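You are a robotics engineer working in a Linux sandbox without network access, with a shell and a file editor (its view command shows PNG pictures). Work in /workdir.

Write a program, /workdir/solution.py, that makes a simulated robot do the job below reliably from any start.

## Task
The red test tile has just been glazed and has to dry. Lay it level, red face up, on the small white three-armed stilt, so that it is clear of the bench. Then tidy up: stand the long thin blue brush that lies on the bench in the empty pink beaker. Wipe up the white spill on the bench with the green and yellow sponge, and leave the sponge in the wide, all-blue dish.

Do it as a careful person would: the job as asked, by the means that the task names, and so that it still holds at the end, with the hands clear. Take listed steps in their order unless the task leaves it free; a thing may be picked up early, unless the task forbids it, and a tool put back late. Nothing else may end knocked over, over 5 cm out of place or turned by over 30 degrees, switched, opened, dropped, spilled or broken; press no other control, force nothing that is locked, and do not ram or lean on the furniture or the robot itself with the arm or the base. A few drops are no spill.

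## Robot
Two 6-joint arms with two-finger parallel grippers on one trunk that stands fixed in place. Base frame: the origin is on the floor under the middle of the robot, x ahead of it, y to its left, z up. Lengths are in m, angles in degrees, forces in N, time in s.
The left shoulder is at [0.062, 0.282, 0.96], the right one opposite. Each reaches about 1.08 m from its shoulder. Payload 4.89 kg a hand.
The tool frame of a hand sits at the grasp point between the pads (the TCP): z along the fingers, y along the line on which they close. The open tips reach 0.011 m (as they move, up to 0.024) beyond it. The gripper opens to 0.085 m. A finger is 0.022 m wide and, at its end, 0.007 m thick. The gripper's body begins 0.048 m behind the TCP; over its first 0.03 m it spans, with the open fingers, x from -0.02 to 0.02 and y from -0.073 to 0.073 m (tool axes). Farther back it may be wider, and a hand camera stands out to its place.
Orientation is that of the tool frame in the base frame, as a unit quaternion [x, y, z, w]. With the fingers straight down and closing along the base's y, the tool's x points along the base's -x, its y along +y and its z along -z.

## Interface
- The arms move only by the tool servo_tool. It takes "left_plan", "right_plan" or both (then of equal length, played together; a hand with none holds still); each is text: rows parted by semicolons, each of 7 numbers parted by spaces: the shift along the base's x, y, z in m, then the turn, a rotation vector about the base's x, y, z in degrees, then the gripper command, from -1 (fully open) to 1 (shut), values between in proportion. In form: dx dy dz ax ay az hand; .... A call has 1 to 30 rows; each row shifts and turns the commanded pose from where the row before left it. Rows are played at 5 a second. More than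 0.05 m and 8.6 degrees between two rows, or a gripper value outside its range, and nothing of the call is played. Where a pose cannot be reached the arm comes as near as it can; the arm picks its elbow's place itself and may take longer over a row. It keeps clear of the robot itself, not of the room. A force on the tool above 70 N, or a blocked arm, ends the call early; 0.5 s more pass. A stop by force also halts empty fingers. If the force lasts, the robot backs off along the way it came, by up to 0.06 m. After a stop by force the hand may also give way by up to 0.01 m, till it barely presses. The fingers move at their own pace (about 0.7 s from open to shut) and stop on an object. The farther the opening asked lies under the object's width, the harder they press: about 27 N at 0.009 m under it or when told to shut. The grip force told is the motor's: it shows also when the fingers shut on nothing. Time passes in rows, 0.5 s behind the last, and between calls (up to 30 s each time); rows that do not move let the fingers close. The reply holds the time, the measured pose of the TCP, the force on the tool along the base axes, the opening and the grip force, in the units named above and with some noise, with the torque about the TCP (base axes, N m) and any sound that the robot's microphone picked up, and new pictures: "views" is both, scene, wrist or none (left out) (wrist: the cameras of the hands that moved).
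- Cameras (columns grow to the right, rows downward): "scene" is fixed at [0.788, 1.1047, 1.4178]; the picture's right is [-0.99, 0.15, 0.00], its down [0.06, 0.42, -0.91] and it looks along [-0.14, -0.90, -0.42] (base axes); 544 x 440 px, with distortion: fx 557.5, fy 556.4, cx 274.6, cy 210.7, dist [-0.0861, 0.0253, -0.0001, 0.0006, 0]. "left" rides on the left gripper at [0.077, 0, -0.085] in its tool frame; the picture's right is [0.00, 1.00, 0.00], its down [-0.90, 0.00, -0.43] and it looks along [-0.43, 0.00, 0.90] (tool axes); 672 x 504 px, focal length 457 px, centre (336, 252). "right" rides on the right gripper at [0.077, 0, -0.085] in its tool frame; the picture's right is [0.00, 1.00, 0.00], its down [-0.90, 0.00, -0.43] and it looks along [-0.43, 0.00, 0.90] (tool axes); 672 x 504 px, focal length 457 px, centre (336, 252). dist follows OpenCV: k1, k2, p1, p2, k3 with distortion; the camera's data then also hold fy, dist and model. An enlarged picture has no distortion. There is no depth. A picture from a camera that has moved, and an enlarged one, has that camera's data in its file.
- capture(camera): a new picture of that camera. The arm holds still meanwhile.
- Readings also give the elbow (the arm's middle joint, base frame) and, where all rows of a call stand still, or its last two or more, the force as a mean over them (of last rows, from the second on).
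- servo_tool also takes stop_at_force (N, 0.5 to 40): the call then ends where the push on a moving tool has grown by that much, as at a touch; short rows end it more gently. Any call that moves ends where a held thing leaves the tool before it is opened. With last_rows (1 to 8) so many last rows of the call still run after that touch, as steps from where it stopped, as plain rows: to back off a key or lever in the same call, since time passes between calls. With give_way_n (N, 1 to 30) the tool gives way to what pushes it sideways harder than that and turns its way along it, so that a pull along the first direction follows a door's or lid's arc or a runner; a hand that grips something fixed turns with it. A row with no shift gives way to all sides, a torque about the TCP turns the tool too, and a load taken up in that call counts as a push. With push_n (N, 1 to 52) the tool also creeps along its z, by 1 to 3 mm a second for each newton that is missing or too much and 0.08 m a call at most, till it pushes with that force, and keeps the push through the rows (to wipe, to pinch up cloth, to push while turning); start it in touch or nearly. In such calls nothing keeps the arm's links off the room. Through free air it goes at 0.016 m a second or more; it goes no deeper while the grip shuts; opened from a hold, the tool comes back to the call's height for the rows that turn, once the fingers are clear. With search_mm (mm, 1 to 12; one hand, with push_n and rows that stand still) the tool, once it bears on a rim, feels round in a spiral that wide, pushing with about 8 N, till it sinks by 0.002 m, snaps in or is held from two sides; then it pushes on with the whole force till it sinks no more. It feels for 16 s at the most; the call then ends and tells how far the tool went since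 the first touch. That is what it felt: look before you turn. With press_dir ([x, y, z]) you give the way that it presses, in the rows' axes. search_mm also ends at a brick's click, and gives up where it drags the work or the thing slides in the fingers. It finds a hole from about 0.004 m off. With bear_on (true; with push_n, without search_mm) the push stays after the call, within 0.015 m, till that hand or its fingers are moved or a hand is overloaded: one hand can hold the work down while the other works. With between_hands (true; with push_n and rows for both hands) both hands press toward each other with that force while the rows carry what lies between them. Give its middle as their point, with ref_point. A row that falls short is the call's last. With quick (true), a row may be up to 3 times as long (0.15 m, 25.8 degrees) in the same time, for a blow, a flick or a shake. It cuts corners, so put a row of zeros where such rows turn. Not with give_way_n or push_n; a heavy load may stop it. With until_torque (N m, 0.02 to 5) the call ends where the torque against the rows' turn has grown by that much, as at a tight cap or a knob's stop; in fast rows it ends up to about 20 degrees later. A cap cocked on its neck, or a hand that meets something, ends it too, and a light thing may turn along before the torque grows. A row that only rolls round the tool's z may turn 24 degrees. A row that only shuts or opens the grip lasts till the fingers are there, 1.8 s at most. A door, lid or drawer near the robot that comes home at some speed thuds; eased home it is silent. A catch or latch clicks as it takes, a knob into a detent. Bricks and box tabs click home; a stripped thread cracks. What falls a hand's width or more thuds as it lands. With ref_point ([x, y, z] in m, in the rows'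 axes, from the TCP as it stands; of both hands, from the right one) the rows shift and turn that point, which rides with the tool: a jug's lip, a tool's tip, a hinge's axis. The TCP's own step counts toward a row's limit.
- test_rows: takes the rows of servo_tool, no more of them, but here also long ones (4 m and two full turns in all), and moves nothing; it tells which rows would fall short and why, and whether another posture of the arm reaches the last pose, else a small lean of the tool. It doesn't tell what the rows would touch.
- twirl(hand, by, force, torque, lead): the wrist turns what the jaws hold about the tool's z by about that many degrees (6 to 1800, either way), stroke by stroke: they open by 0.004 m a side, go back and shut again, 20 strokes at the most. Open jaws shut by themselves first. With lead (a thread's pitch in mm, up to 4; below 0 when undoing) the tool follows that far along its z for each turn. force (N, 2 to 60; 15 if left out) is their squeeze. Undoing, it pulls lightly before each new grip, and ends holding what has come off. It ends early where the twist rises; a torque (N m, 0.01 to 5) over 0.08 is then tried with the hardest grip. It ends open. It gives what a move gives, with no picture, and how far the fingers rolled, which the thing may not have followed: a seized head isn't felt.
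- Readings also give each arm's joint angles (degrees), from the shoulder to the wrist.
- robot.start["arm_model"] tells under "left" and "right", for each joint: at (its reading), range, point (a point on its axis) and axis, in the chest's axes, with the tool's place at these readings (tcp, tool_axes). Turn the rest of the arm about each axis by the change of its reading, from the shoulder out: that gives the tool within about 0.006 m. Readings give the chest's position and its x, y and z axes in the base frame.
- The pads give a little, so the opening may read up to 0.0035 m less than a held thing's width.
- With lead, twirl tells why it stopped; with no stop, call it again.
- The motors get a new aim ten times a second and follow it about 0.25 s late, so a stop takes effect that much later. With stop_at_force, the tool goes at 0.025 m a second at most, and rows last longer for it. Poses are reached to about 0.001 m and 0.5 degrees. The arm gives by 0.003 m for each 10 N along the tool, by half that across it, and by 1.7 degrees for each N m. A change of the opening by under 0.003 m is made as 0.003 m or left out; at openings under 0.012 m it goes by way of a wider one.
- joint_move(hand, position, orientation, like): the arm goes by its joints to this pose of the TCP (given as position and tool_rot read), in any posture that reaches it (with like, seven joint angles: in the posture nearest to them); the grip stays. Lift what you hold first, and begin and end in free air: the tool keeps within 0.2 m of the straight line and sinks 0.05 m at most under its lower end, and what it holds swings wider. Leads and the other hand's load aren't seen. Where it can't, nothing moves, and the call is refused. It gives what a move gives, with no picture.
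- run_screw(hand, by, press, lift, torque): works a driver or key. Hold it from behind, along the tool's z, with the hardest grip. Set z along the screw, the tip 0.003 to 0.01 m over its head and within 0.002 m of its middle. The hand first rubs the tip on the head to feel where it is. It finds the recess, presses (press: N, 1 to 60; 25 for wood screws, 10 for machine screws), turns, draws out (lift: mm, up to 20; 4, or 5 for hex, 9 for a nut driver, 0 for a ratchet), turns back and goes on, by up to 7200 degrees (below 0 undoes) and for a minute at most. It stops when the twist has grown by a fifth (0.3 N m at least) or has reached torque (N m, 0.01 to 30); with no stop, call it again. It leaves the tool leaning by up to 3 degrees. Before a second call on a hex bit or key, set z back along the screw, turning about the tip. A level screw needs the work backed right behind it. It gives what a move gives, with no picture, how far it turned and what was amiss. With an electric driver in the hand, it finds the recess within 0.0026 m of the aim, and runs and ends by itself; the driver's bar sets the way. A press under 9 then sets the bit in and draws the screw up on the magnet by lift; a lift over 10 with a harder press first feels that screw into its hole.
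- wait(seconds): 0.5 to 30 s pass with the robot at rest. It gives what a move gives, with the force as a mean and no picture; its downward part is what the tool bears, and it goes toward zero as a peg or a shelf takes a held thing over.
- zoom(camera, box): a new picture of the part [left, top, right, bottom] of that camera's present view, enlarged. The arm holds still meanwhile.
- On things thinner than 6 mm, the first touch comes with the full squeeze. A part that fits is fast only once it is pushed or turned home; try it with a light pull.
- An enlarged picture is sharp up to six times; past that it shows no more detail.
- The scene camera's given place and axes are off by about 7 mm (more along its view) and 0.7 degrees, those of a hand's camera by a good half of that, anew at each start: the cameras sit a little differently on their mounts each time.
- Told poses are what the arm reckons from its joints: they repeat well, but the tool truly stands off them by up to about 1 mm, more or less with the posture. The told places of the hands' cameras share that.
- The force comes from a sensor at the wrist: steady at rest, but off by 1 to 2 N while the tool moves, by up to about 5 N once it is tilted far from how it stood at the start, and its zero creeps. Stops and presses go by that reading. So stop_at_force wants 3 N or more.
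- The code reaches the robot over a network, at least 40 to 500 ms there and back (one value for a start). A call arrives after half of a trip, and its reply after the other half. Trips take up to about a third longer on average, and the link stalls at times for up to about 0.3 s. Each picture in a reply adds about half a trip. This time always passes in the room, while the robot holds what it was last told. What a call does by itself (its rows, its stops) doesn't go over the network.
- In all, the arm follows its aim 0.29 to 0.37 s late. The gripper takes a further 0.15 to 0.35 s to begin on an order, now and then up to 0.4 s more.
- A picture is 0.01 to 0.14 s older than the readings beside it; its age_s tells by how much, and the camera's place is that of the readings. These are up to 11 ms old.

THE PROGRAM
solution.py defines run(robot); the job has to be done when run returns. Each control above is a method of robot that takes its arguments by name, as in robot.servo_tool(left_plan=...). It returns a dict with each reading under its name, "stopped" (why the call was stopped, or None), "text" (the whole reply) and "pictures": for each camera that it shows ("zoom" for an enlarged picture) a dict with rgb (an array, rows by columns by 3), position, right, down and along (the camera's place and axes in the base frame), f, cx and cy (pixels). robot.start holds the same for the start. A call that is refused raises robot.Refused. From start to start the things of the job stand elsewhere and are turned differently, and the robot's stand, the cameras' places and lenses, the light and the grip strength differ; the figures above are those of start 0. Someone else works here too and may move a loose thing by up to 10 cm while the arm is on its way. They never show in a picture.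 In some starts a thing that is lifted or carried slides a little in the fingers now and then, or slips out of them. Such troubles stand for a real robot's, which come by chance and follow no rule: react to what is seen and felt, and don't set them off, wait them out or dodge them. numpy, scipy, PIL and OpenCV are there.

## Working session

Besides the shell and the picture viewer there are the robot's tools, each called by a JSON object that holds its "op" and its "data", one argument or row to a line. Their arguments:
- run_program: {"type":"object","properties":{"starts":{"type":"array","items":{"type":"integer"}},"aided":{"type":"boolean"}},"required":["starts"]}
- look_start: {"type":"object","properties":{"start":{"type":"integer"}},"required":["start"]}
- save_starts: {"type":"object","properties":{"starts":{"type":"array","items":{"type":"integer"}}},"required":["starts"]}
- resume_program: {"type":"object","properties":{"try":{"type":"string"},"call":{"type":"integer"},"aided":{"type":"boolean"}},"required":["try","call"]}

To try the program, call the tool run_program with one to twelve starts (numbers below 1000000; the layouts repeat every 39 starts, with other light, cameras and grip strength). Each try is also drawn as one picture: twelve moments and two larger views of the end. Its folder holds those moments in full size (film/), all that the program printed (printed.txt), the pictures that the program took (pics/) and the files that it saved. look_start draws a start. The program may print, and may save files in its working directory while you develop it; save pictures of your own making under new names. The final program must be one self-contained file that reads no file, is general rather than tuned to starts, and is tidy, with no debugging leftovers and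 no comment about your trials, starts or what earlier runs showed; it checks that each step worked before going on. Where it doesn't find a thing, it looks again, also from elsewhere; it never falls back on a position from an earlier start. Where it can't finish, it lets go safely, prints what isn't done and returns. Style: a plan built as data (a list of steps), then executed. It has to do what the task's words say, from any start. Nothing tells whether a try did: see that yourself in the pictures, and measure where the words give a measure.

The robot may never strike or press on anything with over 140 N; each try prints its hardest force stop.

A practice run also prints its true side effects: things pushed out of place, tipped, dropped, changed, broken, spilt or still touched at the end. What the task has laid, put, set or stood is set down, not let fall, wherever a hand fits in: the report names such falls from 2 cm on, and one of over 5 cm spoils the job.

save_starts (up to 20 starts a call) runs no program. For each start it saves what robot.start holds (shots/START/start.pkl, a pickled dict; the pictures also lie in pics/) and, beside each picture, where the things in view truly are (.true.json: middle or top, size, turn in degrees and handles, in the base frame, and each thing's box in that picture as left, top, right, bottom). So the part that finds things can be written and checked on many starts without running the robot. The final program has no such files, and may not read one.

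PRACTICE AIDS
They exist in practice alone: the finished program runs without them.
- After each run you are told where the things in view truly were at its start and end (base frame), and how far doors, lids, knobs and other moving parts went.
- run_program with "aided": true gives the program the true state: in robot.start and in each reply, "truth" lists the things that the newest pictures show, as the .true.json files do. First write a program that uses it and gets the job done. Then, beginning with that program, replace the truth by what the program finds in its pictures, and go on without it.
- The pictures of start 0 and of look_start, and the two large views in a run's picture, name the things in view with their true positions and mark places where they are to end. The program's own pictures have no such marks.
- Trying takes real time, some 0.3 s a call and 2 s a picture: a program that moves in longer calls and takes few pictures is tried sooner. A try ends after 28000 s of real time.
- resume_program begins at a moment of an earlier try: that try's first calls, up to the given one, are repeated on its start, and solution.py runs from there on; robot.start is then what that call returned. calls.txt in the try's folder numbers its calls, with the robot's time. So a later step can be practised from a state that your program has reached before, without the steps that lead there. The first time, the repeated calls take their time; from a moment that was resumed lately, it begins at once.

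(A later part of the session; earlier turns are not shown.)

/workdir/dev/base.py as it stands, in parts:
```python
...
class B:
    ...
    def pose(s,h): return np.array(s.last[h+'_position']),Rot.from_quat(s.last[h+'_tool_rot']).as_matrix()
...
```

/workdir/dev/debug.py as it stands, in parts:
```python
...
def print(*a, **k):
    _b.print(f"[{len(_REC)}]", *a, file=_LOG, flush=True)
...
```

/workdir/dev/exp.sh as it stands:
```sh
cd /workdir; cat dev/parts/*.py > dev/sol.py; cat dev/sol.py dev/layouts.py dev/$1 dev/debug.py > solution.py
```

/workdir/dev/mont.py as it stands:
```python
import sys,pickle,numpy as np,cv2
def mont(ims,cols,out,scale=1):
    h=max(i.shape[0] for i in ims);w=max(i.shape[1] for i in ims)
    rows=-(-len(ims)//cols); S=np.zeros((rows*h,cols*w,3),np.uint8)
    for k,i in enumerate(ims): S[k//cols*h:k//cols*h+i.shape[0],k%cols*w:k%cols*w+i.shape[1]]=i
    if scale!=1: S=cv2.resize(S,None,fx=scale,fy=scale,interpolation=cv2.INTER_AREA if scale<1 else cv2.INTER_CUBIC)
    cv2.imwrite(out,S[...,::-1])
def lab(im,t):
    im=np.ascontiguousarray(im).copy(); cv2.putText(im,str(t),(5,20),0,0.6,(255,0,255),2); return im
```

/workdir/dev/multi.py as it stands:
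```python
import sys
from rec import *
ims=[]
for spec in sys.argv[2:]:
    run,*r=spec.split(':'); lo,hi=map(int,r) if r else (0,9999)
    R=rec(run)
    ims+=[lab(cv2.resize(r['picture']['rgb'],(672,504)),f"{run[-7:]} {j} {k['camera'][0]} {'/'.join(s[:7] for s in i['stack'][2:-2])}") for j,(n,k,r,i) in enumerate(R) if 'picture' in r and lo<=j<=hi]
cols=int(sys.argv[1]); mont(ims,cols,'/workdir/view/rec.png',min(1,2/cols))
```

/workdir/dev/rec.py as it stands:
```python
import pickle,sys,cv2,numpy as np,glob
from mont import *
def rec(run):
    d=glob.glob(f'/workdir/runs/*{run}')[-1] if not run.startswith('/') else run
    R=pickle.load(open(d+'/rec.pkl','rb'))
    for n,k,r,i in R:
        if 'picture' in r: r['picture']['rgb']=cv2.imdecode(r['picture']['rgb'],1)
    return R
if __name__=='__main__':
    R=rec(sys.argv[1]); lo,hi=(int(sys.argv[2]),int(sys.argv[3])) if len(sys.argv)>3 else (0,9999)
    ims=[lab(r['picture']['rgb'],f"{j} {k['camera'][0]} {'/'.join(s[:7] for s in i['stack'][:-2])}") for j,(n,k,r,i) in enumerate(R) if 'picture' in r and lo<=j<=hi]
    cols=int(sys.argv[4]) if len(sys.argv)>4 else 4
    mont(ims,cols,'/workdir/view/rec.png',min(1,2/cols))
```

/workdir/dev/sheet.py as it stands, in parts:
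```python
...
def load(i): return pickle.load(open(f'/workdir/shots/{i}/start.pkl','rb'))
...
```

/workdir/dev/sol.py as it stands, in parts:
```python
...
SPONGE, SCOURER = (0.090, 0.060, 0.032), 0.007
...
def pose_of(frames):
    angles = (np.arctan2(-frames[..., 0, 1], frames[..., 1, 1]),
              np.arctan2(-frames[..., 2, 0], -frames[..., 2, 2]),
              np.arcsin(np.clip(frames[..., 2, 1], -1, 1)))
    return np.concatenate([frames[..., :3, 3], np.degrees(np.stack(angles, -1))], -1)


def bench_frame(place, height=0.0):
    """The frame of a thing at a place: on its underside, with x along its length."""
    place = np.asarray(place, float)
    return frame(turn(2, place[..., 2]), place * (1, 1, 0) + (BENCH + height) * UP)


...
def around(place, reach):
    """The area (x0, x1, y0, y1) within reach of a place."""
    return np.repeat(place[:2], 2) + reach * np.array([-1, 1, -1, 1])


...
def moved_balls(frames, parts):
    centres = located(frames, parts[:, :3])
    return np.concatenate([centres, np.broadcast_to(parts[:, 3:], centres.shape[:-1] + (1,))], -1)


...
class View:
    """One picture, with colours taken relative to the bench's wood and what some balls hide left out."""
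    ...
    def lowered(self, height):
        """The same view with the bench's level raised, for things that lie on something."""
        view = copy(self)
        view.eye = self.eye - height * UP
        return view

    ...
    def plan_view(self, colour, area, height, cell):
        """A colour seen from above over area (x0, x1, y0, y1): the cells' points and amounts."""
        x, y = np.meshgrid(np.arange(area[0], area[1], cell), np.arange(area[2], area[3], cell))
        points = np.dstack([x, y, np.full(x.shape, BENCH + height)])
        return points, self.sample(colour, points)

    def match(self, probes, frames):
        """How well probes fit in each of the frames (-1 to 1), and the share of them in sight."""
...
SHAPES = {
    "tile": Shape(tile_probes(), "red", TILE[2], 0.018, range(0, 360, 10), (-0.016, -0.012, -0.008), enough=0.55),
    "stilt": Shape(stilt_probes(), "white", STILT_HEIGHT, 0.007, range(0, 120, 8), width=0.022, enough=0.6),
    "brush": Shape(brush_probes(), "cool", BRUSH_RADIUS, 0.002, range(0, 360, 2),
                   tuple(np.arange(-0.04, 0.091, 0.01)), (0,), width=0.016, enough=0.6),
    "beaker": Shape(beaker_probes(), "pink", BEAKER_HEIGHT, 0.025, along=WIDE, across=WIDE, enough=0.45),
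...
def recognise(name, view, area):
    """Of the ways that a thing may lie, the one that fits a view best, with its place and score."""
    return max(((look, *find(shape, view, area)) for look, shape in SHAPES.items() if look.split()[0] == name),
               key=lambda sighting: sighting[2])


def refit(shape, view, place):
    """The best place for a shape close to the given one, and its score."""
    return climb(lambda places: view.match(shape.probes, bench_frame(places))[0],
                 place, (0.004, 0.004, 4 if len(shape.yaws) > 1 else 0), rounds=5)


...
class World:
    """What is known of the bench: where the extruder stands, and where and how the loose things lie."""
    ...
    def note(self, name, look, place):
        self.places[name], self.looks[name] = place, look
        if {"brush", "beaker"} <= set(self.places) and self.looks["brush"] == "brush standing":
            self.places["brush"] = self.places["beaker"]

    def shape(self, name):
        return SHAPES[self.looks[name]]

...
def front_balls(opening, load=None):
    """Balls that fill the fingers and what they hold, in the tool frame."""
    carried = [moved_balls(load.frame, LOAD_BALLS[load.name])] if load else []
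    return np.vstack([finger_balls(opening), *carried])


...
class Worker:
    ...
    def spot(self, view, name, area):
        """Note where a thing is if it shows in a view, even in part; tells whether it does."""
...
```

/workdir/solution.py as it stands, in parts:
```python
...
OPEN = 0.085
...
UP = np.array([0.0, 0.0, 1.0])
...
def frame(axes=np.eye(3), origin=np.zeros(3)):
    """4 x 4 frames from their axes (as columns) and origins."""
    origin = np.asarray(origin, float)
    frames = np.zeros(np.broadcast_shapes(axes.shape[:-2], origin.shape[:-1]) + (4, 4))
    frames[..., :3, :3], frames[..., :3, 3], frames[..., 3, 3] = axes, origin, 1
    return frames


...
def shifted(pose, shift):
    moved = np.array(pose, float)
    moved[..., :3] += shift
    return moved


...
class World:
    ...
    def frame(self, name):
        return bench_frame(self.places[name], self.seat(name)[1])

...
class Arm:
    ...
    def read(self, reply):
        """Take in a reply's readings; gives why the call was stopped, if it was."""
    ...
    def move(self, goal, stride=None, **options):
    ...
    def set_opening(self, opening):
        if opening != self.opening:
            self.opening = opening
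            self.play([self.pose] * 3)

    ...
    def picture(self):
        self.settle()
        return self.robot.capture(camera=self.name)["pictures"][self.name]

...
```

```bash
cd /workdir/dev; cat calls.py | head -20; python3 calls.py 031_start418 190 266 | cut -c1-170
```

```text
from sol import *
from rec import rec
import sys
R=rec(sys.argv[1]); lo,hi=int(sys.argv[2]),int(sys.argv[3])
for j,(n,k,r,i) in enumerate(R):
    if not lo<=j<=hi or n in('wait','zoom'): continue
    if n=='capture':
        t=[x for x in r.get('truth',[]) if len(sys.argv)>4 and sys.argv[4] in x['name']]
        print(j,'capture',k['camera'],[(x['centre'],x.get('yaw')) for x in t]); continue
    a='left' if 'left_plan' in k else 'right'
    f=frame(Rotation.from_quat(r[a+'_tool_rot']).as_matrix(),r[a+'_position'])
    p=pose_of(f)
    print(j,a[0],'/'.join(i['stack'][3:-1])[-42:],k[a+'_plan'].count(';')+1,p[:3].round(4),p[3:].round(0),'F',r[a+'_contact_force'],'w',r[a+'_grip_width'],r[a+'_finger_force'],(r['stopped'] or '')[:0] or ('STOP' if r['stopped'] else ''))
190 l old/g/bring_closer/g/push_over/set_opening 3 [ 0.5414 -0.0869  1.0203] [-121.  -20.    0.] F [-0.4, 0.0, -0.3] w 0.0852 0.0 
191 l check/look_at/view_of/travel/go/move/glide 3 [ 0.5475 -0.0799  1.1099] [-120.  -25.    0.] F [-0.3, -0.1, 0.3] w 0.0852 0.1 
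193 capture left []
194 l rom_near/view_of/travel/park/go/move/glide 19 [0.3803 0.4687 1.2491] [ 0. -0. -0.] F [-0.8, 0.4, 0.1] w 0.0852 0.1 
195 r iew_from_near/view_of/travel/go/move/glide 13 [ 0.539  -0.0847  1.0072] [ 58. -15.   0.] F [0.3, -0.3, -0.6] w 0.0852 0.0 
197 capture right []
198 r hold/g/pick/set_opening 3 [ 0.5387 -0.0845  1.0077] [ 58. -15.   0.] F [0.1, -0.3, -0.8] w 0.0785 0.1 
199 l hold/g/pick/travel/park/go/move/glide 1 [0.3806 0.4695 1.25  ] [-0. -0.  0.] F [0.0, 0.7, 0.0] w 0.0852 0.0 
200 r hold/g/pick/travel/go/move/glide 3 [ 0.5273 -0.1202  0.9495] [60.  0.  0.] F [-0.4, 0.0, -0.2] w 0.0785 0.1 
202 capture right []
203 r hold/g/pick/move/glide 1 [ 0.5298 -0.1131  0.9499] [60. -0. -0.] F [-0.3, -0.3, -0.8] w 0.0785 0.1 
204 r hold/g/pick/reach_down/touch/glide 10 [ 0.5298 -0.1129  0.9116] [60. -0. -0.] F [-0.1, -0.4, -0.1] w 0.0785 0.1 
205 r hold/g/pick/reach_down/move/glide 1 [ 0.5298 -0.113   0.9117] [60. -0. -0.] F [-0.2, -0.2, 0.1] w 0.0785 0.1 
206 r hold/g/pick/set_opening 3 [ 0.5303 -0.1135  0.9137] [60.  1.  0.] F [-1.1, 0.4, 5.2] w 0.0415 8.4 
207 r hold/g/pick/move/glide 6 [ 0.5298 -0.1135  0.937 ] [60.  0.  0.] F [-0.5, -0.2, -1.0] w 0.0413 6.6 
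209 r travel/go/move/glide 3 [ 0.5301 -0.1134  0.9868] [60.  0.  0.] F [-0.4, 0.0, -0.6] w 0.0413 5.6 
210 r travel/go/move/glide 14 [ 0.535  -0.1905  0.934 ] [135.   0.   0.] F [-0.8, 0.0, 0.0] w 0.0413 5.9 
212 r touch/glide 18 [ 0.5362 -0.1902  0.9159] [135.   1.  -0.] F [-1.2, -0.2, 3.1] w 0.0415 7.4 STOP
213 r move/glide 10 [ 0.4534 -0.2719  0.9158] [135.   1.  -0.] F [1.0, 1.7, 2.6] w 0.0415 7.8 
214 r move/glide 10 [ 0.5341 -0.1917  0.9159] [135.   0.   0.] F [-1.5, -1.8, 2.5] w 0.0415 7.0 
215 r move/glide 2 [ 0.5217 -0.1765  0.9156] [135.   1.  -0.] F [0.7, -1.9, 3.3] w 0.0415 7.2 
216 r move/glide 10 [ 0.4389 -0.2554  0.9153] [136.   1.  -0.] F [1.4, 1.9, 3.4] w 0.0415 7.6 
217 r move/glide 10 [ 0.5194 -0.177   0.9159] [135.   1.   1.] F [-1.9, -2.1, 2.9] w 0.0415 7.1 
218 r move/glide 2 [ 0.5073 -0.1609  0.9165] [135.   1.  -0.] F [0.6, -1.9, 2.4] w 0.0415 7.3 
219 r move/glide 10 [ 0.4246 -0.2415  0.9156] [135.   1.  -0.] F [1.4, 1.8, 3.0] w 0.0415 7.0 
220 r move/glide 10 [ 0.504  -0.1618  0.916 ] [135.   1.   0.] F [-1.8, -2.0, 3.1] w 0.0415 7.2 
221 r move/glide 4 [ 0.5045 -0.1615  0.9445] [135.   1.   0.] F [-0.5, -0.1, -0.5] w 0.0413 6.5 
222 r iew_from_near/view_of/travel/go/move/glide 7 [ 0.5686 -0.12    1.0606] [155.   1.   1.] F [-0.3, -0.1, -0.7] w 0.0413 6.0 
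224 capture right []
225 r iew_from_near/view_of/travel/go/move/glide 8 [ 0.4562 -0.0933  0.9358] [175.   1.   0.] F [-0.3, 0.0, 0.0] w 0.0413 5.9 
227 capture right []
228 r iew_from_near/view_of/travel/go/move/glide 6 [ 0.5594 -0.1048  1.0066] [171.  -5.   0.] F [-0.2, 0.4, -0.8] w 0.0413 6.2 
229 r iew_from_near/view_of/travel/go/move/glide 11 [ 0.612  -0.3275  0.972 ] [130.   1.  -0.] F [-0.7, 0.0, -0.3] w 0.0413 6.4 
231 capture right []
232 r lower/travel/go/move/glide 6 [ 0.5969 -0.3298  1.0011] [100.   2.   1.] F [-0.5, -0.4, -1.0] w 0.0413 6.7 
233 r lower/travel/go/move/glide 5 [ 0.626  -0.35    0.9585] [75.  1.  0.] F [-0.9, 0.3, -0.3] w 0.0413 6.4 
235 r lower/move/glide 1 [ 0.6259 -0.35    0.9585] [75.  1.  0.] F [-0.8, 0.5, -0.4] w 0.0413 5.9 
236 r lower/touch/glide 5 [ 0.6261 -0.3501  0.9339] [75.  1. -0.] F [-0.5, 0.3, 0.1] w 0.0413 6.1 
237 r lower/touch/glide 15 [ 0.6258 -0.3494  0.9242] [75.  1.  0.] F [-0.8, 0.6, 2.3] w 0.0415 6.8 STOP
238 r lower/set_opening 3 [ 0.6261 -0.3495  0.9234] [75.  1.  0.] F [-0.3, -0.2, -0.1] w 0.0756 0.1 
239 r lower/move/glide 5 [ 0.6256 -0.3502  0.9739] [75.  0.  0.] F [-0.7, 0.2, -0.7] w 0.0756 0.0 
240 r lower/set_opening 3 [ 0.6256 -0.3502  0.9739] [75.  0.  0.] F [-0.6, 0.1, -0.7] w 0.0852 0.0 
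241 r look_at/view_of/travel/go/move/glide 4 [ 0.6238 -0.3077  1.0736] [ 91. -10.  -0.] F [0.1, 0.3, -0.5] w 0.0852 0.1 
243 capture right []
244 r locate/view_of/travel/go/move/glide 16 [ 0.4959 -0.3427  1.0643] [-0. 20.  0.] F [-0.3, 1.0, 0.0] w 0.0852 0.1 
246 capture right []
247 r check/look_at/view_of/travel/go/move/glide 4 [ 0.6249 -0.3484  1.0547] [  0. -10.  -0.] F [-0.7, -0.8, -0.5] w 0.0852 0.0 
249 capture right []
250 r check/look_at/view_of/travel/go/move/glide 4 [ 0.6023 -0.3348  1.093 ] [-30. -10.   0.] F [-0.7, -0.4, -0.5] w 0.0852 0.0 
252 capture right []
253 r check/look_at/view_of/travel/go/move/glide 1 [ 0.6055 -0.3326  1.0919] [-30. -10.  -0.] F [-0.8, -0.4, -0.2] w 0.0852 0.1 
255 capture right []
256 r old/g/bring_closer/g/push_over/set_opening 3 [ 0.6053 -0.3328  1.0919] [-30. -10.  -0.] F [-0.9, -0.2, -0.4] w 0.0 31.1 
257 r ng_closer/g/push_over/travel/go/move/glide 4 [ 0.5618 -0.3225  0.9846] [-51.  -1.   0.] F [-0.3, 0.4, -0.1] w 0.0 30.4 
258 r old/g/bring_closer/g/push_over/touch/glide 9 [ 0.5631 -0.3228  0.9492] [-51.   0.  -0.] F [-0.5, 0.3, 0.1] w 0.0 30.6 
259 r old/g/bring_closer/g/push_over/touch/glide 20 [ 0.5154 -0.2625  0.9492] [-51.   0.   0.] F [0.2, -0.3, -0.6] w 0.0 30.5 
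260 r hold/g/bring_closer/g/push_over/move/glide 5 [ 0.5151 -0.2626  0.9993] [-51.   0.   0.] F [-0.3, 0.0, -0.7] w 0.0 30.2 
261 r old/g/bring_closer/g/push_over/set_opening 3 [ 0.5151 -0.2626  0.9992] [-51.   0.   0.] F [-0.3, 0.1, -0.7] w 0.0847 0.2 
262 r check/look_at/view_of/travel/go/move/glide 4 [ 0.5568 -0.3274  1.0922] [-60. -10.  -0.] F [-1.1, 0.0, -0.1] w 0.0847 0.0 
264 capture right []
265 r iew_from_near/view_of/travel/go/move/glide 9 [ 0.4944 -0.2605  1.0075] [-122.  -15.    0.] F [-0.8, 0.3, -0.2] w 0.0847 0.0 
```

```bash
cd /workdir/dev; python3 multi.py 4 031_start418:140:294
```

```text
(no output)
```

View /workdir/view/rec.png

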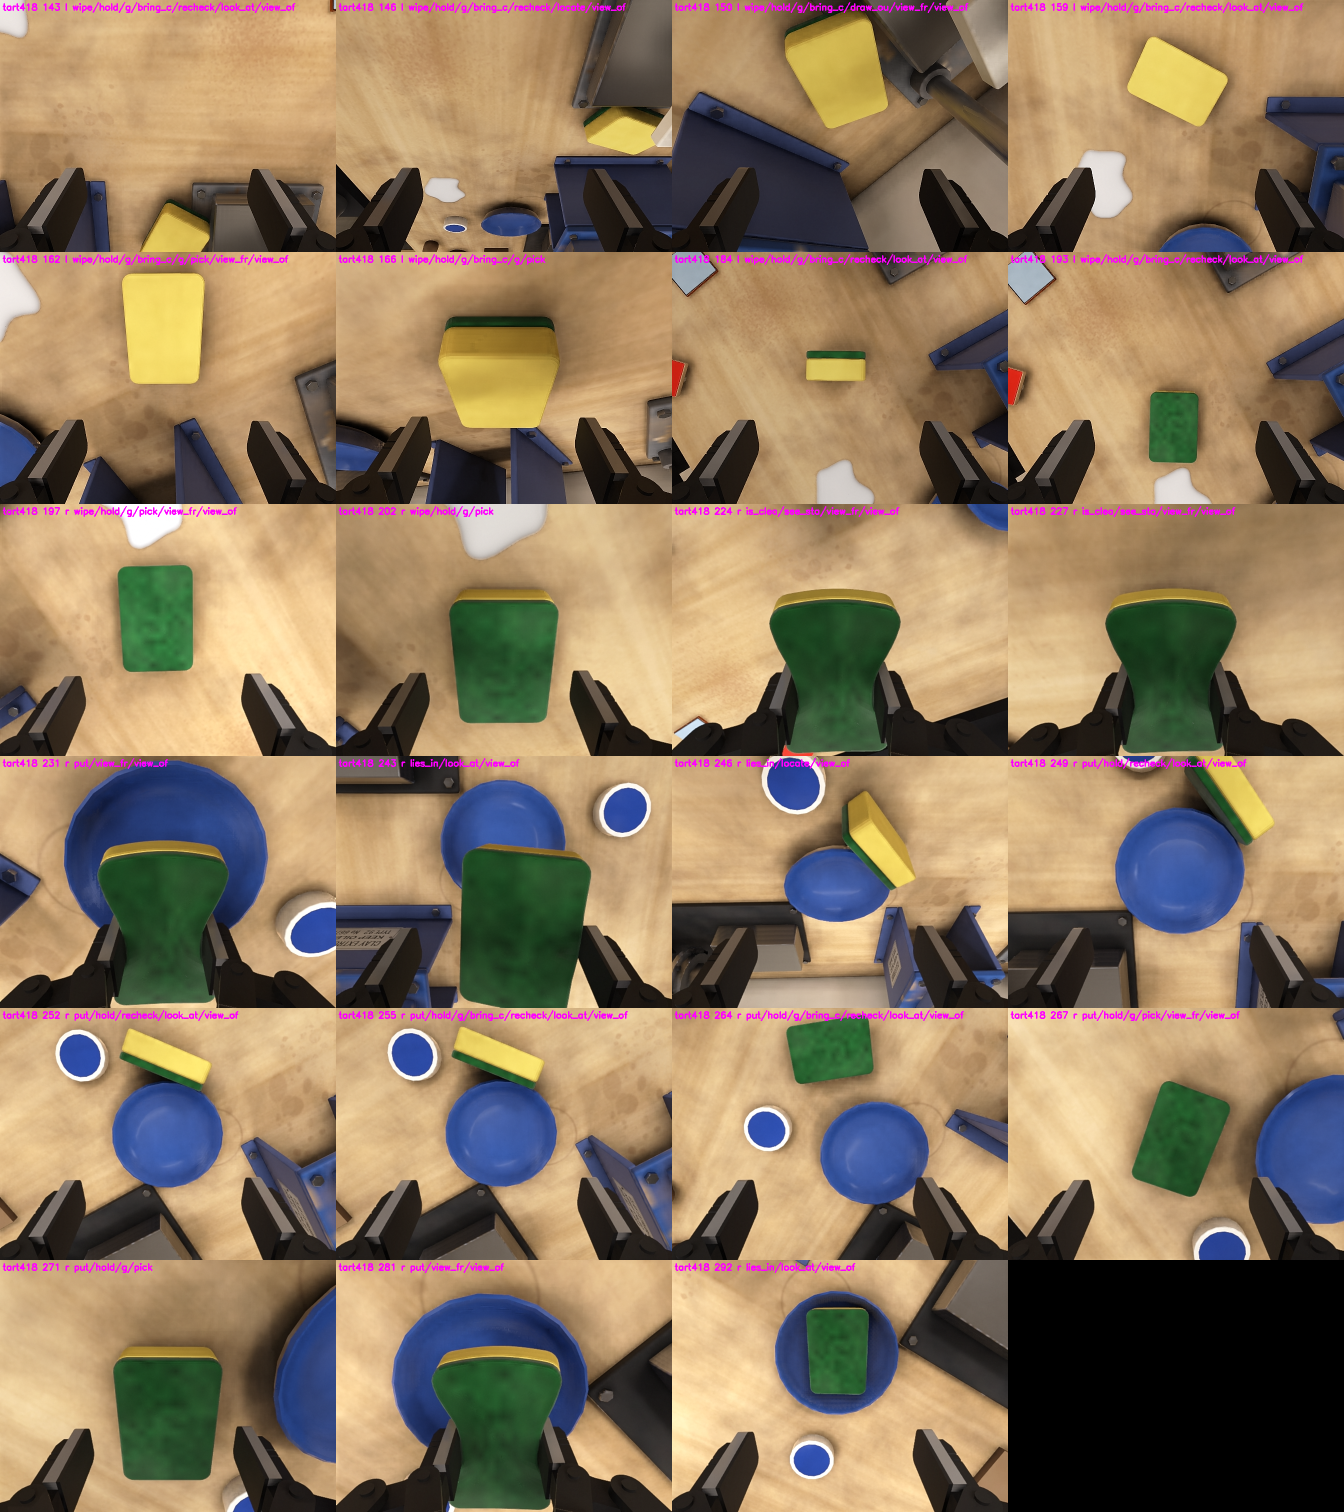

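```bash
cd /workdir; cd dev; cat > /tmp/q.py <<'E'
import sys,glob,os; sys.path.insert(0,'/workdir/dev')
import pickle,numpy as np
for d in sorted(glob.glob('/workdir/runs/0[23]*_start*')):
    if not os.path.exists(d+'/rec.pkl') or d.split('/')[-1][:3] not in('028','031','020'): continue
    R=pickle.load(open(d+'/rec.pkl','rb')); out=[]
    for j,(n,k,r,i) in enumerate(R):
        if n=='servo_tool' and i['stack'][-3:-1]==['pick','set_opening'] and ('wipe' in i['stack'] or j>150):
            a='left' if 'left_plan' in k else 'right'
            if .03<r[a+'_grip_width']<.048: out.append(f"{j}{a[0]} z{r[a+'_position'][2]:.4f} F{r[a+'_contact_force']} w{r[a+'_grip_width']} {r[a+'_finger_force']}")
    print(d[-12:],' | '.join(out))
E
python3 /tmp/q.py | cut -c1-230
```

```text
020_start253 183r z0.9158 F[1.0, -0.5, 6.7] w0.0424 7.2
020_start272 247r z0.9151 F[-0.8, -0.8, 4.5] w0.0431 7.3
020_start274 138l z0.9172 F[-1.1, 0.8, 3.2] w0.0416 7.4 | 164r z0.9149 F[-0.5, -0.5, 4.5] w0.0416 8.1
020_start275 188r z0.9136 F[-0.3, -0.1, 6.1] w0.042 7.5
020_start276 130r z0.9166 F[-0.2, -1.2, 5.1] w0.0419 6.5
020_start278 143r z0.9172 F[-0.6, -0.3, 5.3] w0.0425 7.1
020_start281 152r z0.9159 F[0.1, -0.2, 4.1] w0.0425 7.9
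020_start284 137r z0.9159 F[-1.5, 0.2, 4.3] w0.042 7.7
020_start287 154l z0.9171 F[-2.7, 1.3, 6.4] w0.042 7.9 | 179r z0.9159 F[-1.0, -1.0, 5.3] w0.0425 6.7
020_start288 170r z0.9144 F[0.5, 0.9, 4.9] w0.0416 8.2
020_start290 152r z0.9146 F[0.1, 0.9, 4.9] w0.0415 8.1
020_start293 164r z0.9170 F[-1.6, -0.3, 2.1] w0.0418 6.9
028_start312 201r z0.9136 F[-0.4, -0.3, 4.4] w0.0424 8.4
028_start334 232r z0.9164 F[0.1, -1.3, 5.3] w0.0428 7.1
028_start339 197r z0.9143 F[0.3, -0.2, 4.0] w0.0425 7.7
028_start340 167r z0.9138 F[-0.8, -0.4, 5.5] w0.0393 8.9
028_start341 138r z0.9175 F[-1.4, 0.7, 4.0] w0.042 7.2
028_start342 149r z0.9152 F[-0.1, -0.3, 4.5] w0.0432 7.5
028_start343 148r z0.9166 F[-0.6, -1.8, 4.9] w0.042 7.0
028_start344 165r z0.9168 F[-0.4, -0.9, 3.8] w0.042 7.7
028_start345 151r z0.9154 F[-1.0, -1.2, 4.2] w0.0432 7.2
028_start347 173r z0.9140 F[-0.6, -0.3, 4.1] w0.0419 7.9
028_start378 220r z0.9164 F[-1.3, 0.5, 4.5] w0.0419 7.6
028_start379 187r z0.9137 F[-0.3, -1.0, 4.9] w0.0417 8.7
031_start390 158r z0.9132 F[-0.8, -0.2, 4.0] w0.0417 7.8
031_start394 137r z0.9158 F[-1.2, -0.1, 4.9] w0.0416 7.8
031_start396 145r z0.9159 F[-1.9, 0.7, 3.5] w0.0422 6.6
031_start399 139r z0.9160 F[-1.5, -0.1, 5.6] w0.0435 7.6
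031_start402 198r z0.9171 F[-0.1, -0.8, 3.4] w0.0424 6.6
031_start403 148r z0.9159 F[-0.4, -0.7, 4.0] w0.0416 6.7
031_start408 189r z0.9139 F[-0.4, -0.3, 4.6] w0.0416 7.9
031_start414 135r z0.9147 F[0.2, 0.0, 4.2] w0.0423 7.7
031_start417 237l z0.9139 F[0.2, 1.2, 4.3] w0.0417 8.6 | 260r z0.9145 F[0.3, 0.1, 4.5] w0.0417 8.1
031_start418 170l z0.9168 F[-1.2, 1.2, 3.8] w0.0415 7.0 | 206r z0.9137 F[-1.1, 0.4, 5.2] w0.0415 8.4 | 275r z0.9136 F[-0.9, 0.3, 4.9] w0.042 8.2
031_start424 187r z0.9145 F[0.4, -0.5, 5.3] w0.0433 8.0
031_start426 140r z0.9168 F[0.4, -0.7, 5.3] w0.0416 7.0
```

```bash
cd /workdir/dev; python3 - <<'E'
from rec import *
R=rec('031_start418')
ims=[R[j][2]['picture']['rgb'] for j in (202,231,243)]
im=np.hstack([x[150:504,170:600] for x in ims])
im=(255*(im/255.)**.6).astype(np.uint8)
cv2.imwrite('/workdir/view/a.png',im[...,::-1])
E
```

```text
(no output)
```

View /workdir/view/a.png

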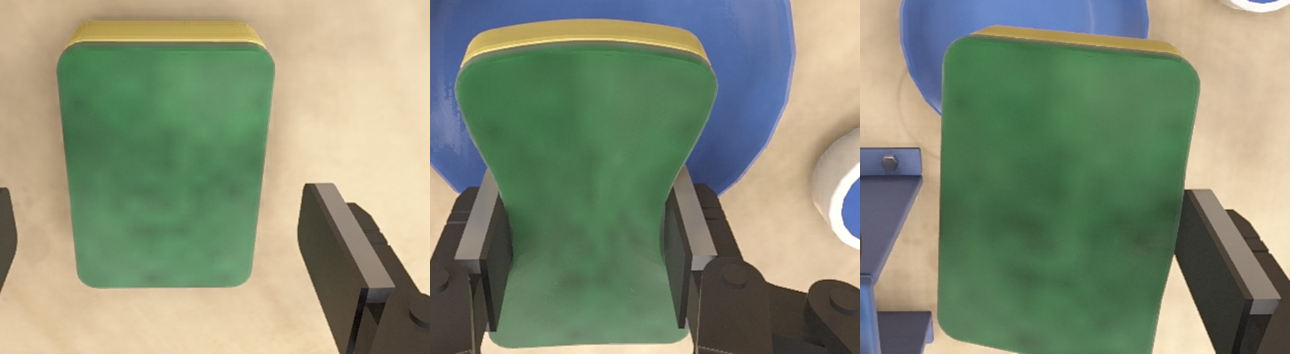

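```bash
cd /workdir; sed -n 236,241p runs/031_start418/calls.txt; cat > dev/exp_k.py <<'E'

def run(robot):
    arm=Arm(robot,'right'); arm.opening=0.04; p=arm.pose.copy(); print(p.round(4))
    def look(t):
        arm.picture(); r=robot.wait(seconds=1); print(t,arm.pose.round(4),arm.width,r['right_contact_force'],r['right_wrist_torque'])
    look('held')
    arm.set_opening(.075); look('open')
    arm.move(shifted(p,.012*UP),stride=.012); look('up12')
    arm.move(shifted(p,.05*UP),stride=.012); look('up50')
    robot.zoom(camera='scene',box=[200,130,360,270])
    arm.set_opening(OPEN); look('full')
    arm.move(p,stride=.008); look('down')
    side=arm.frame[:3,1]
    arm.move(shifted(p,.006*side),stride=.003); look('side')
    arm.move(shifted(p,.05*UP+.006*side),stride=.012); look('up again')
E
sh dev/exp.sh exp_k.py; python3 -c "import ast;ast.parse(open('/workdir/solution.py').read())"
```

```text
236 427.0 s servo_tool
237 428.6 s servo_tool
238 432.1 s servo_tool
239 433.9 s servo_tool
240 435.6 s servo_tool
241 437.2 s servo_tool
```

{"op": "resume_program", "data": {
  "try": "031_start418",
  "call": 238
}}

```text
start 418: the program ran to its end; ended at 465 s after 32 calls; force stops 0; side effects: none; picture: runs/032_start418/film.png
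truly, at the start (base frame, m): glaze test tile middle [0.415, -0.012, 0.884], turned -159.0 degrees; kiln stilt middle [0.344, 0.071, 0.884], turned 77.0 degrees; underglaze brush middle [0.548, 0.124, 0.884], turned 69.0 degrees; bisque beaker middle [0.452, 0.448, 0.932], turned 86.0 degrees; sponge middle [0.852, -0.023, 0.896]; stoneware dish middle [0.62, -0.34, 0.895], turned 5.0 degrees; tile press lever middle [0.743, 0.058, 1.233], turned to -0.0 degrees (shut 0.0, open 70.0); clay extruder ram middle [0.76, -0.18, 1.156], slid to -0.0 (shut 0.0, open 0.075); clay extruder lever middle [0.751, -0.222, 1.328], turned to -0.0 degrees (shut 0.0, open 70.0); powdered enamel plaque middle [0.45, 0.18, 0.882], turned -80.0 degrees; tile press ram middle [0.765, 0.1, 1.009], slid to -0.0 (shut 0.0, open 0.06); underglaze pan middle [0.48, -0.38, 0.89], turned -90.0 degrees
truly, at the end (base frame, m): glaze test tile middle [0.341, 0.066, 0.892], turned -136.0 degrees; kiln stilt middle [0.344, 0.071, 0.884], turned 77.0 degrees; underglaze brush middle [0.447, 0.472, 0.974], turned 93.0 degrees; bisque beaker middle [0.452, 0.448, 0.932], turned 86.0 degrees; sponge middle [0.617, -0.343, 0.907]; stoneware dish middle [0.62, -0.34, 0.895], turned 5.0 degrees; underglaze pan middle [0.48, -0.38, 0.89], turned -90.0 degrees; clay extruder ram middle [0.76, -0.18, 1.156], slid to -0.0 (shut 0.0, open 0.075); clay tile blank middle [0.58, -0.65, 0.886], turned -90.0 degrees; clay slug middle [0.38, -0.55, 0.902], turned -90.0 degrees; clay scrap middle [0.45, -0.65, 0.907], turned -90.0 degrees; stoneware clay lump middle [0.45, 0.7, 0.934]; clay extruder lever middle [0.751, -0.222, 1.328], turned to -0.0 degrees (shut 0.0, open 70.0); pug mill lid middle [0.766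, -0.729, 1.087], turned to -0.0 degrees (shut 0.0, open 100.0); terracotta clay lump middle [0.6, 0.68, 0.934]
truly, parts that move: tile press lever turns from 0 (shut) to 70 (open) degrees: -0 at the start, -0 to -0 on the way, -0 at the end; clay extruder ram slides from 0 (shut) to 75 (open) mm: -0 at the start, -0 to -0 on the way, -0 at the end; clay extruder lever turns from 0 (shut) to 70 (open) degrees: -0 at the start, -0 to -0 on the way, -0 at the end; tile press ram slides from 0 (shut) to 60 (open) mm: -0 at the start, -0 to -0 on the way, 0 at the end; pug mill lid turns from 0 (shut) to 100 (open) degrees: -0 at the start, -0 to -0 on the way, -0 at the end; banding wheel top turns from 0 (shut) to 360 (open) degrees: -0 at the start, -0 to -0 on the way, -0 at the end
```

```bash
cd /workdir/dev; cat ../runs/032_start418/log.txt; python3 multi.py 4 032_start418
```

```text
[0] [ 0.6259 -0.3496  0.9243 75.0477  0.6217  0.2451]
[3] held [ 0.6259 -0.3495  0.9244 75.0477  0.6217  0.2451] 0.0415 [-0.8, 0.5, 2.3] [0.05, -0.12, 0.01]
[7] open [ 0.6259 -0.3495  0.9233 75.0477  0.6217  0.2451] 0.0756 [-0.3, 0.2, 0.0] [0.01, -0.07, 0.02]
[11] up12 [ 0.6259 -0.3498  0.9367 75.0468  0.6428  0.0844] 0.0756 [-0.3, -0.2, -0.6] [0.06, -0.08, 0.0]
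[15] up50 [ 0.6256 -0.3496  0.9743 75.0468  0.6428  0.0844] 0.0756 [-0.4, -0.2, -0.5] [0.04, -0.1, -0.01]
[20] full [ 0.6256 -0.3496  0.9742 75.0468  0.6428  0.0844] 0.0852 [-0.4, -0.1, -0.6] [0.03, -0.1, -0.01]
[24] down [ 0.6259 -0.3495  0.9243 75.0477  0.6217  0.2451] 0.0852 [-0.2, -0.4, 0.3] [0.09, -0.03, 0.02]
[28] side [ 0.6199 -0.3485  0.924  75.0468  0.6428  0.0844] 0.0852 [-0.2, -0.2, -0.4] [0.07, -0.05, 0.0]
[32] up again [ 0.6196 -0.3479  0.9751 75.0491  0.4886  0.6363] 0.0852 [-0.6, 0.4, -0.4] [-0.04, -0.11, 0.0]
[32] calls 32 pics 8 real 179 cpu 0 clock [464.8]
```

View /workdir/view/rec.png

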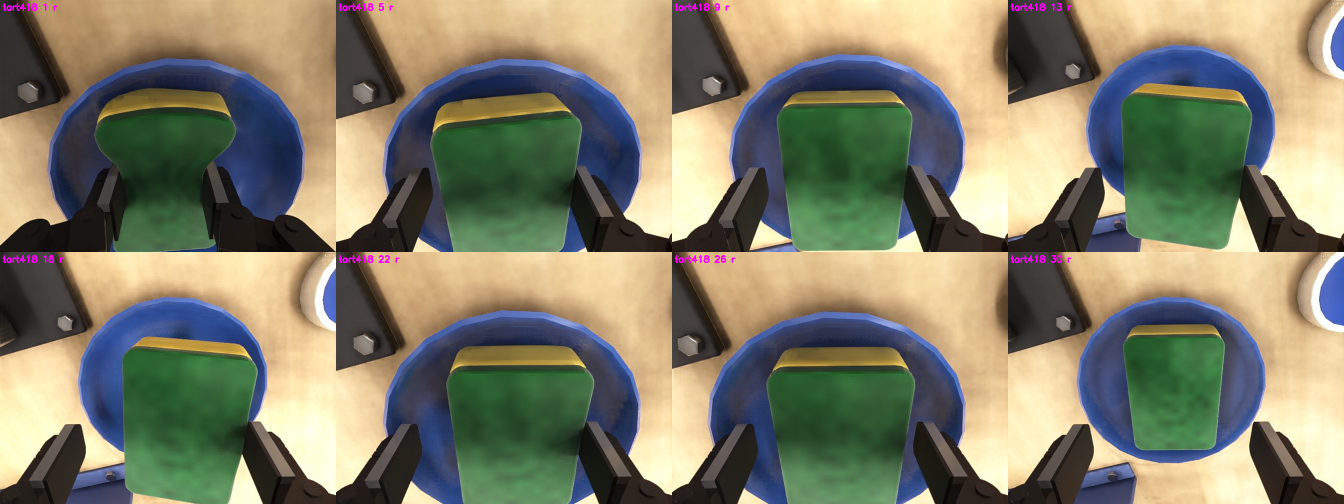

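```bash
cd /workdir/dev; cat rec.py | head -30; sed -n '/^def recognise/,/^class Lookout/p' parts/20_vision.py; sed -n '/^SHAPES/,/^}/p' parts/20_vision.py
```

```text
import pickle,sys,cv2,numpy as np,glob
from mont import *
def rec(run):
    d=glob.glob(f'/workdir/runs/*{run}')[-1] if not run.startswith('/') else run
    R=pickle.load(open(d+'/rec.pkl','rb'))
    for n,k,r,i in R:
        if 'picture' in r: r['picture']['rgb']=cv2.imdecode(r['picture']['rgb'],1)
    return R
if __name__=='__main__':
    R=rec(sys.argv[1]); lo,hi=(int(sys.argv[2]),int(sys.argv[3])) if len(sys.argv)>3 else (0,9999)
    ims=[lab(r['picture']['rgb'],f"{j} {k['camera'][0]} {'/'.join(s[:7] for s in i['stack'][:-2])}") for j,(n,k,r,i) in enumerate(R) if 'picture' in r and lo<=j<=hi]
    cols=int(sys.argv[4]) if len(sys.argv)>4 else 4
    mont(ims,cols,'/workdir/view/rec.png',min(1,2/cols))
def recognise(name, view, area):
    """Of the ways that a thing may lie, the one that fits a view best, with its place and score."""
    return max(((look, *find(shape, view, area)) for look, shape in SHAPES.items() if look.split()[0] == name),
               key=lambda sighting: sighting[2])


def refit(shape, view, place):
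    """The best place for a shape close to the given one, and its score."""
    return climb(lambda places: view.match(shape.probes, bench_frame(places))[0],
                 place, (0.004, 0.004, 4 if len(shape.yaws) > 1 else 0), rounds=5)


def fit_in_space(shape, views, guess, pivot, steps):
    """The best frame for a shape near a guess, and its score.

    steps tells along and about which of the pivot frame's axes the shape is free to move.
    """
    def frames(moves):
        axes = Rotation.from_rotvec(moves[..., 3:], degrees=True).as_matrix()
        return pivot @ frame(axes, moves[..., :3]) @ np.linalg.inv(pivot) @ guess

    move, score = climb(lambda moves: np.mean([view.match(shape.probes, frames(moves))[0] for view in views], 0),
                        np.zeros(6), steps, rounds=5)
    return frames(move), score


class Lookout:
SHAPES = {
    "tile": Shape(tile_probes(), "red", TILE[2], 0.018, range(0, 360, 10), (-0.016, -0.012, -0.008), enough=0.55),
    "stilt": Shape(stilt_probes(), "white", STILT_HEIGHT, 0.007, range(0, 120, 8), width=0.022, enough=0.6),
    "brush": Shape(brush_probes(), "cool", BRUSH_RADIUS, 0.002, range(0, 360, 2),
                   tuple(np.arange(-0.04, 0.091, 0.01)), (0,), width=0.016, enough=0.6),
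    "beaker": Shape(beaker_probes(), "pink", BEAKER_HEIGHT, 0.025, along=WIDE, across=WIDE, enough=0.45),
    "sponge": Shape(face_probes("green", SPONGE, skirt=SCOURER), "green", SPONGE[2], 0.022,
                    range(0, 180, 10), WIDE[6:15:2], WIDE[6:15:2]),
    "sponge upturned": Shape(face_probes("yellow", SPONGE, skirt=SPONGE[2] - SCOURER), "yellow", SPONGE[2], 0.022,
                             range(0, 180, 10), WIDE[6:15:2], WIDE[6:15:2]),
    **{look: Shape(standing_probes(length, top), "yellow", top, 0.014, range(0, 360, 10), WIDE[::3], WIDE[::2])
       for look, (length, top) in STANDING.items()},
    "dish": Shape([edge("blue", 1, *circle(DISH_RADIUS - 0.002, DISH_HEIGHT), (0.001, 0.003, 0.008))],
                  "blue", DISH_HEIGHT, 0.045, along=WIDE, across=WIDE, enough=0.4),
    "pan": Shape([edge("blue", 1, *circle(0.024, 0.02), (0.001, 0.003, 0.006))], "blue", 0.02, 0.016),
    "plaque": Shape(face_probes("cool", (0.058, 0.058, 0.004)), "cool", 0.004, 0.022, range(0, 90, 10), enough=0.45),
    "spill": Shape([Probe("white", 1, circle(0.036, 0)[0], circle(0.068, 0)[0]),
                    Probe("white", 1, circle(0.028, 0)[0], circle(0.06, 0)[0])], "white", 0, 0.03, enough=0.4),
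    "extruder": Shape(extruder_probes(), "blue", 0, 0.02, along=tuple(np.arange(-0.25, 0.02, 0.005)),
                      across=tuple(np.arange(-0.12, 0.121, 0.005)), enough=0.35),
}
```

```bash
cd /workdir/dev; cat > tcling.py <<'E'
from sol import *
from rec import rec
R0=rec('031_start418'); info=[i for n,k,r,i in R0[:232] if 'err' in i][-1]
R=rec('032_start418')
class Dummy(Worker):
    def __init__(s): s.world=World()
for j,(n,k,r,i) in enumerate(R):
    if 'picture' not in r or j<9: continue
    rr=R[j-1][2]; f=frame(Rotation.from_quat(rr['right_tool_rot']).as_matrix(),rr['right_position'])
    p=dict(r['picture'])
    v=View(p,f[:3,:3]@info['err'],moved_balls(f,front_balls(rr['right_grip_width'])))
    w=Dummy(); W=w.world; W.anchor=info['anchor']; W.note('dish','dish',info['places']['dish']); place=np.array([*info['places']['dish'][:2],75.]); W.note('sponge','sponge',place)
    lv=v.lowered(.01)
    print(j,round(f[2,3],3),[(l,pl.round(3).tolist(),round(float(s),2)) for l,pl,s in [recognise('sponge',lv,around(place,.05))]],round(float(refit(W.shape('sponge'),lv,place)[1]),2),lv.match(W.shape('sponge').probes,bench_frame(place))[1].round(2),w.spot(v,'sponge',around(place,.05)))
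print(SHAPES['sponge'].enough)
E
python3 tcling.py
```

```text
9 0.937 [('sponge', [0.605, -0.362, 166.0], 0.45)] 0.5 0.72 TrueTraceback (most recent call last):
  File "/workdir/dev/tcling.py", line 14, in <module>
    print(j,round(f[2,3],3),[(l,pl.round(3).tolist(),round(float(s),2)) for l,pl,s in [recognise('sponge',lv,around(place,.05))]],round(float(refit(W.shape('sponge'),lv,place)[1]),2),lv.match(W.shape('sponge').probes,bench_frame(place))[1].round(2),w.spot(v,'sponge',around(place,.05)))
                                ^^^^^^^^
AttributeError: 'NoneType' object has no attribute 'round'
```

```bash
cd /workdir/dev; sed -i 's/pl.round(3).tolist()/None if pl is None else pl.round(3).tolist()/' tcling.py; python3 tcling.py; sed -n '/^def find/,/^def recognise/p' parts/20_vision.py;  sed -n '/^class View/,/^def /p' parts/20_vision.py
```

```text
9 0.937 [('sponge', [0.605, -0.362, 166.0], 0.45)] 0.5 0.72 True
13 0.974 [('sponge', None, 0.0)] 0.25 0.98 False
18 0.974 [('sponge', [0.607, -0.352, 160.25], 0.61)] 0.5 1.0 True
22 0.924 [('sponge', [0.599, -0.36, 165.75], 0.45)] 0.54 0.63 True
26 0.924 [('sponge', [0.617, -0.35, 76.5], 0.54)] 0.54 0.7 True
30 0.975 [('sponge', [0.619, -0.346, 75.25], 0.67)] 0.67 1.0 True
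0.5
def find(shape, view, area, seeds=10):
    """The place in area (x0, x1, y0, y1) where a shape fits a view best, and its score."""
    cell = float(np.clip(shape.patch / 3, 0.0015, 0.005))
    points, amount = view.plan_view(shape.colour, area, shape.height, cell)
    amount = np.nan_to_num(amount)
    patch = shape.patch / cell
    amount = cv2.morphologyEx(amount, cv2.MORPH_TOPHAT, np.ones((int(shape.width / cell),) * 2, np.uint8))
    blobs = cv2.GaussianBlur(amount, (0, 0), patch) - cv2.GaussianBlur(amount, (0, 0), 2.5 * patch)
    peaks = (blobs == ndimage.maximum_filter(blobs, int(0.03 / cell))) & (blobs > 0.04)
    offsets = grid(shape.along, shape.across, shape.yaws)
    offsets[:, :2] = (turn(2, offsets[:, 2])[:, :2, :2] @ offsets[:, :2, None])[..., 0]

    best = None, 0.0
    for seed in points[peaks][np.argsort(-blobs[peaks])[:seeds]]:
        places = offsets + (seed[0], seed[1], 0)
        for start in places[np.argsort(-view.match(shape.probes, bench_frame(places))[0])[:3]]:
            fit = refit(shape, view, start)
            if fit[1] > best[1] and area[0] < fit[0][0] < area[1] and area[2] < fit[0][1] < area[3]:
                best = fit
    return best


def recognise(name, view, area):
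class View:
    """One picture, with colours taken relative to the bench's wood and what some balls hide left out."""

    def __init__(self, picture, eye_error=0.0, in_the_way=np.zeros((0, 4))):
        self.eye = picture["position"] + eye_error
        self.axes = np.column_stack([picture[key] for key in ("right", "down", "along")])
        self.focal, self.centre = picture["f"], np.array([picture["cx"], picture["cy"]]) - 0.5
        rgb = cv2.GaussianBlur(picture["rgb"].astype(np.float32) / 255, (0, 0), 0.6) + 0.01
        self.hidden = np.zeros(rgb.shape[:2], np.uint8)
        depths = np.maximum((in_the_way[:, :3] - self.eye) @ self.axes[:, 2], 0.02)
        for pixel, radius in zip(self.project(in_the_way[:, :3]), in_the_way[:, 3] * self.focal / depths):
            cv2.circle(self.hidden, tuple(int(v) for v in pixel), int(radius * 1.1) + 2, 1, -1)
        r, g, b = np.moveaxis(rgb, -1, 0)
        woody = (r > 0.3) & (g > 0.7 * r) & (g < 1.02 * r) & (b > 0.35 * r) & (b < 0.9 * g)
        spots = self.cast(np.stack(np.indices(r.shape)[::-1], -1), BENCH)
        woody &= apart(spots, self.eye) < max(0.9, 3.5 * (self.eye[2] - BENCH - 0.15))
        self.rgb = rgb * WOOD / (np.median(rgb[woody], 0) if woody.mean() > 0.05 else WOOD)
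        self.maps = {}

    def lowered(self, height):
        """The same view with the bench's level raised, for things that lie on something."""
        view = copy(self)
        view.eye = self.eye - height * UP
        return view

    def project(self, points):
        local = (points - self.eye) @ self.axes
        return self.centre + self.focal * local[..., :2] / np.maximum(local[..., 2:], 1e-3)

    def cast(self, pixels, height):
        """Where the rays through these pixels meet a level plane."""
        rays = (pixels - self.centre) / self.focal @ self.axes[:, :2].T + self.axes[:, 2]
        return self.eye + rays * (height - self.eye[2]) / np.minimum(rays[..., 2:], -1e-3)

    def sample(self, colour, points):
        """How much of a colour shows at points; NaN where unseen."""
        if colour not in self.maps:
            amount = COLOURS[colour](*np.moveaxis(self.rgb, -1, 0))
            self.maps[colour] = np.where(self.hidden, np.nan, amount).astype(np.float32)
        pixels = np.clip(self.project(points), -10, 10000).astype(np.float32)
        rows = pixels.reshape(-1, *pixels.shape[-2:])
        return cv2.remap(self.maps[colour], rows, None, cv2.INTER_LINEAR, borderValue=np.nan).reshape(points.shape[:-1])

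    def plan_view(self, colour, area, height, cell):
        """A colour seen from above over area (x0, x1, y0, y1): the cells' points and amounts."""
        x, y = np.meshgrid(np.arange(area[0], area[1], cell), np.arange(area[2], area[3], cell))
        points = np.dstack([x, y, np.full(x.shape, BENCH + height)])
        return points, self.sample(colour, points)

    def match(self, probes, frames):
        """How well probes fit in each of the frames (-1 to 1), and the share of them in sight."""
        fits, shares = [], []
        for probe in probes:
            more, less = located(frames, probe.more), located(frames, probe.less)
            if probe.skirt:
                facing = dot(less - more, self.eye - more)[..., None] > 0
                more, less = (points - facing * probe.skirt * UP for points in (more, less))
            contrast = np.clip(self.sample(probe.colour, more) - self.sample(probe.colour, less), -1, 1)
            fits.append(np.nan_to_num(contrast).mean(-1))
            shares.append(np.isfinite(contrast).mean(-1))
        weights = [probe.weight for probe in probes]
        return np.average(fits, 0, weights), np.average(shares, 0, weights)


@dataclass
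class Probe:
    """Pairs of points on a thing, one with more of a colour than the other.

    skirt is how far the colour runs down those sides that face the camera.
    """
    colour: str
    weight: float
    more: np.ndarray
    less: np.ndarray
    skirt: float = 0.0


def edge(colour, weight, points, outward, inside, outside=None, skirt=0.0):
```

```bash
cd /workdir/dev; cat > tcling.py <<'E'
from sol import *
from rec import rec
import glob
def ratio(v,place,seat,colour):
    cell=.002
    a=v.plan_view(colour,around(place,.1),seat+SPONGE[2],cell)[1]
    return np.sum(a>.3)*cell**2/(SPONGE[0]*SPONGE[1])
R0=rec('031_start418'); info=[i for n,k,r,i in R0[:232] if 'err' in i][-1]
R=rec('032_start418')
for j,(n,k,r,i) in enumerate(R):
    if 'picture' not in r or j<5: continue
    rr=R[j-1][2]; f=frame(Rotation.from_quat(rr['right_tool_rot']).as_matrix(),rr['right_position'])
    v=View(r['picture'],f[:3,:3]@info['err'],moved_balls(f,front_balls(rr['right_grip_width'])))
    print(j,round(f[2,3],3),round(ratio(v,info['places']['dish'],.01,'green'),2))
out=[]
for d in sorted(glob.glob('/workdir/runs/031_*')+glob.glob('/workdir/runs/028_*')):
    for j,(n,k,r,i) in enumerate(rec(d)):
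        if 'picture' in r and 'err' in i and i['stack'][-3]=='pick' and 'wipe' in i['stack']:
            f=i['frame']; v=View(r['picture'],f[:3,:3]@i['err'],moved_balls(f,front_balls(i['width'])))
            out.append((int(pose_of(f)[4]),round(float(ratio(v,i['places']['sponge'],0,'green')),2),round(float(ratio(v,i['places']['sponge'],0,'yellow')),2)))
print(sorted(out))
E
python3 tcling.py
```

```text
5 0.923 1.08
9 0.937 1.37
13 0.974 2.34
18 0.974 2.48
22 0.924 1.1
26 0.924 1.13
30 0.975 1.18
[(-30, 1.12, 0.0), (-29, 1.09, 0.02), (-29, 1.17, 0.07), (-10, 1.09, 0.01), (-9, 1.09, 0.03), (-9, 1.1, 0.02), (0, 0.01, 1.13), (0, 1.07, 0.05), (0, 1.07, 0.06), (0, 1.07, 0.07), (0, 1.08, 0.05), (0, 1.09, 0.05), (0, 1.09, 0.06), (0, 1.1, 0.05), (0, 1.11, 0.05), (0, 1.11, 0.06), (0, 1.19, 0.05), (0, 1.2, 0.07), (9, 1.06, 0.09), (9, 1.11, 0.09), (10, 1.11, 0.1), (20, 1.09, 0.13), (20, 1.11, 0.12), (30, 0.04, 1.27), (39, 1.25, 0.26), (40, 1.26, 0.26)]
```

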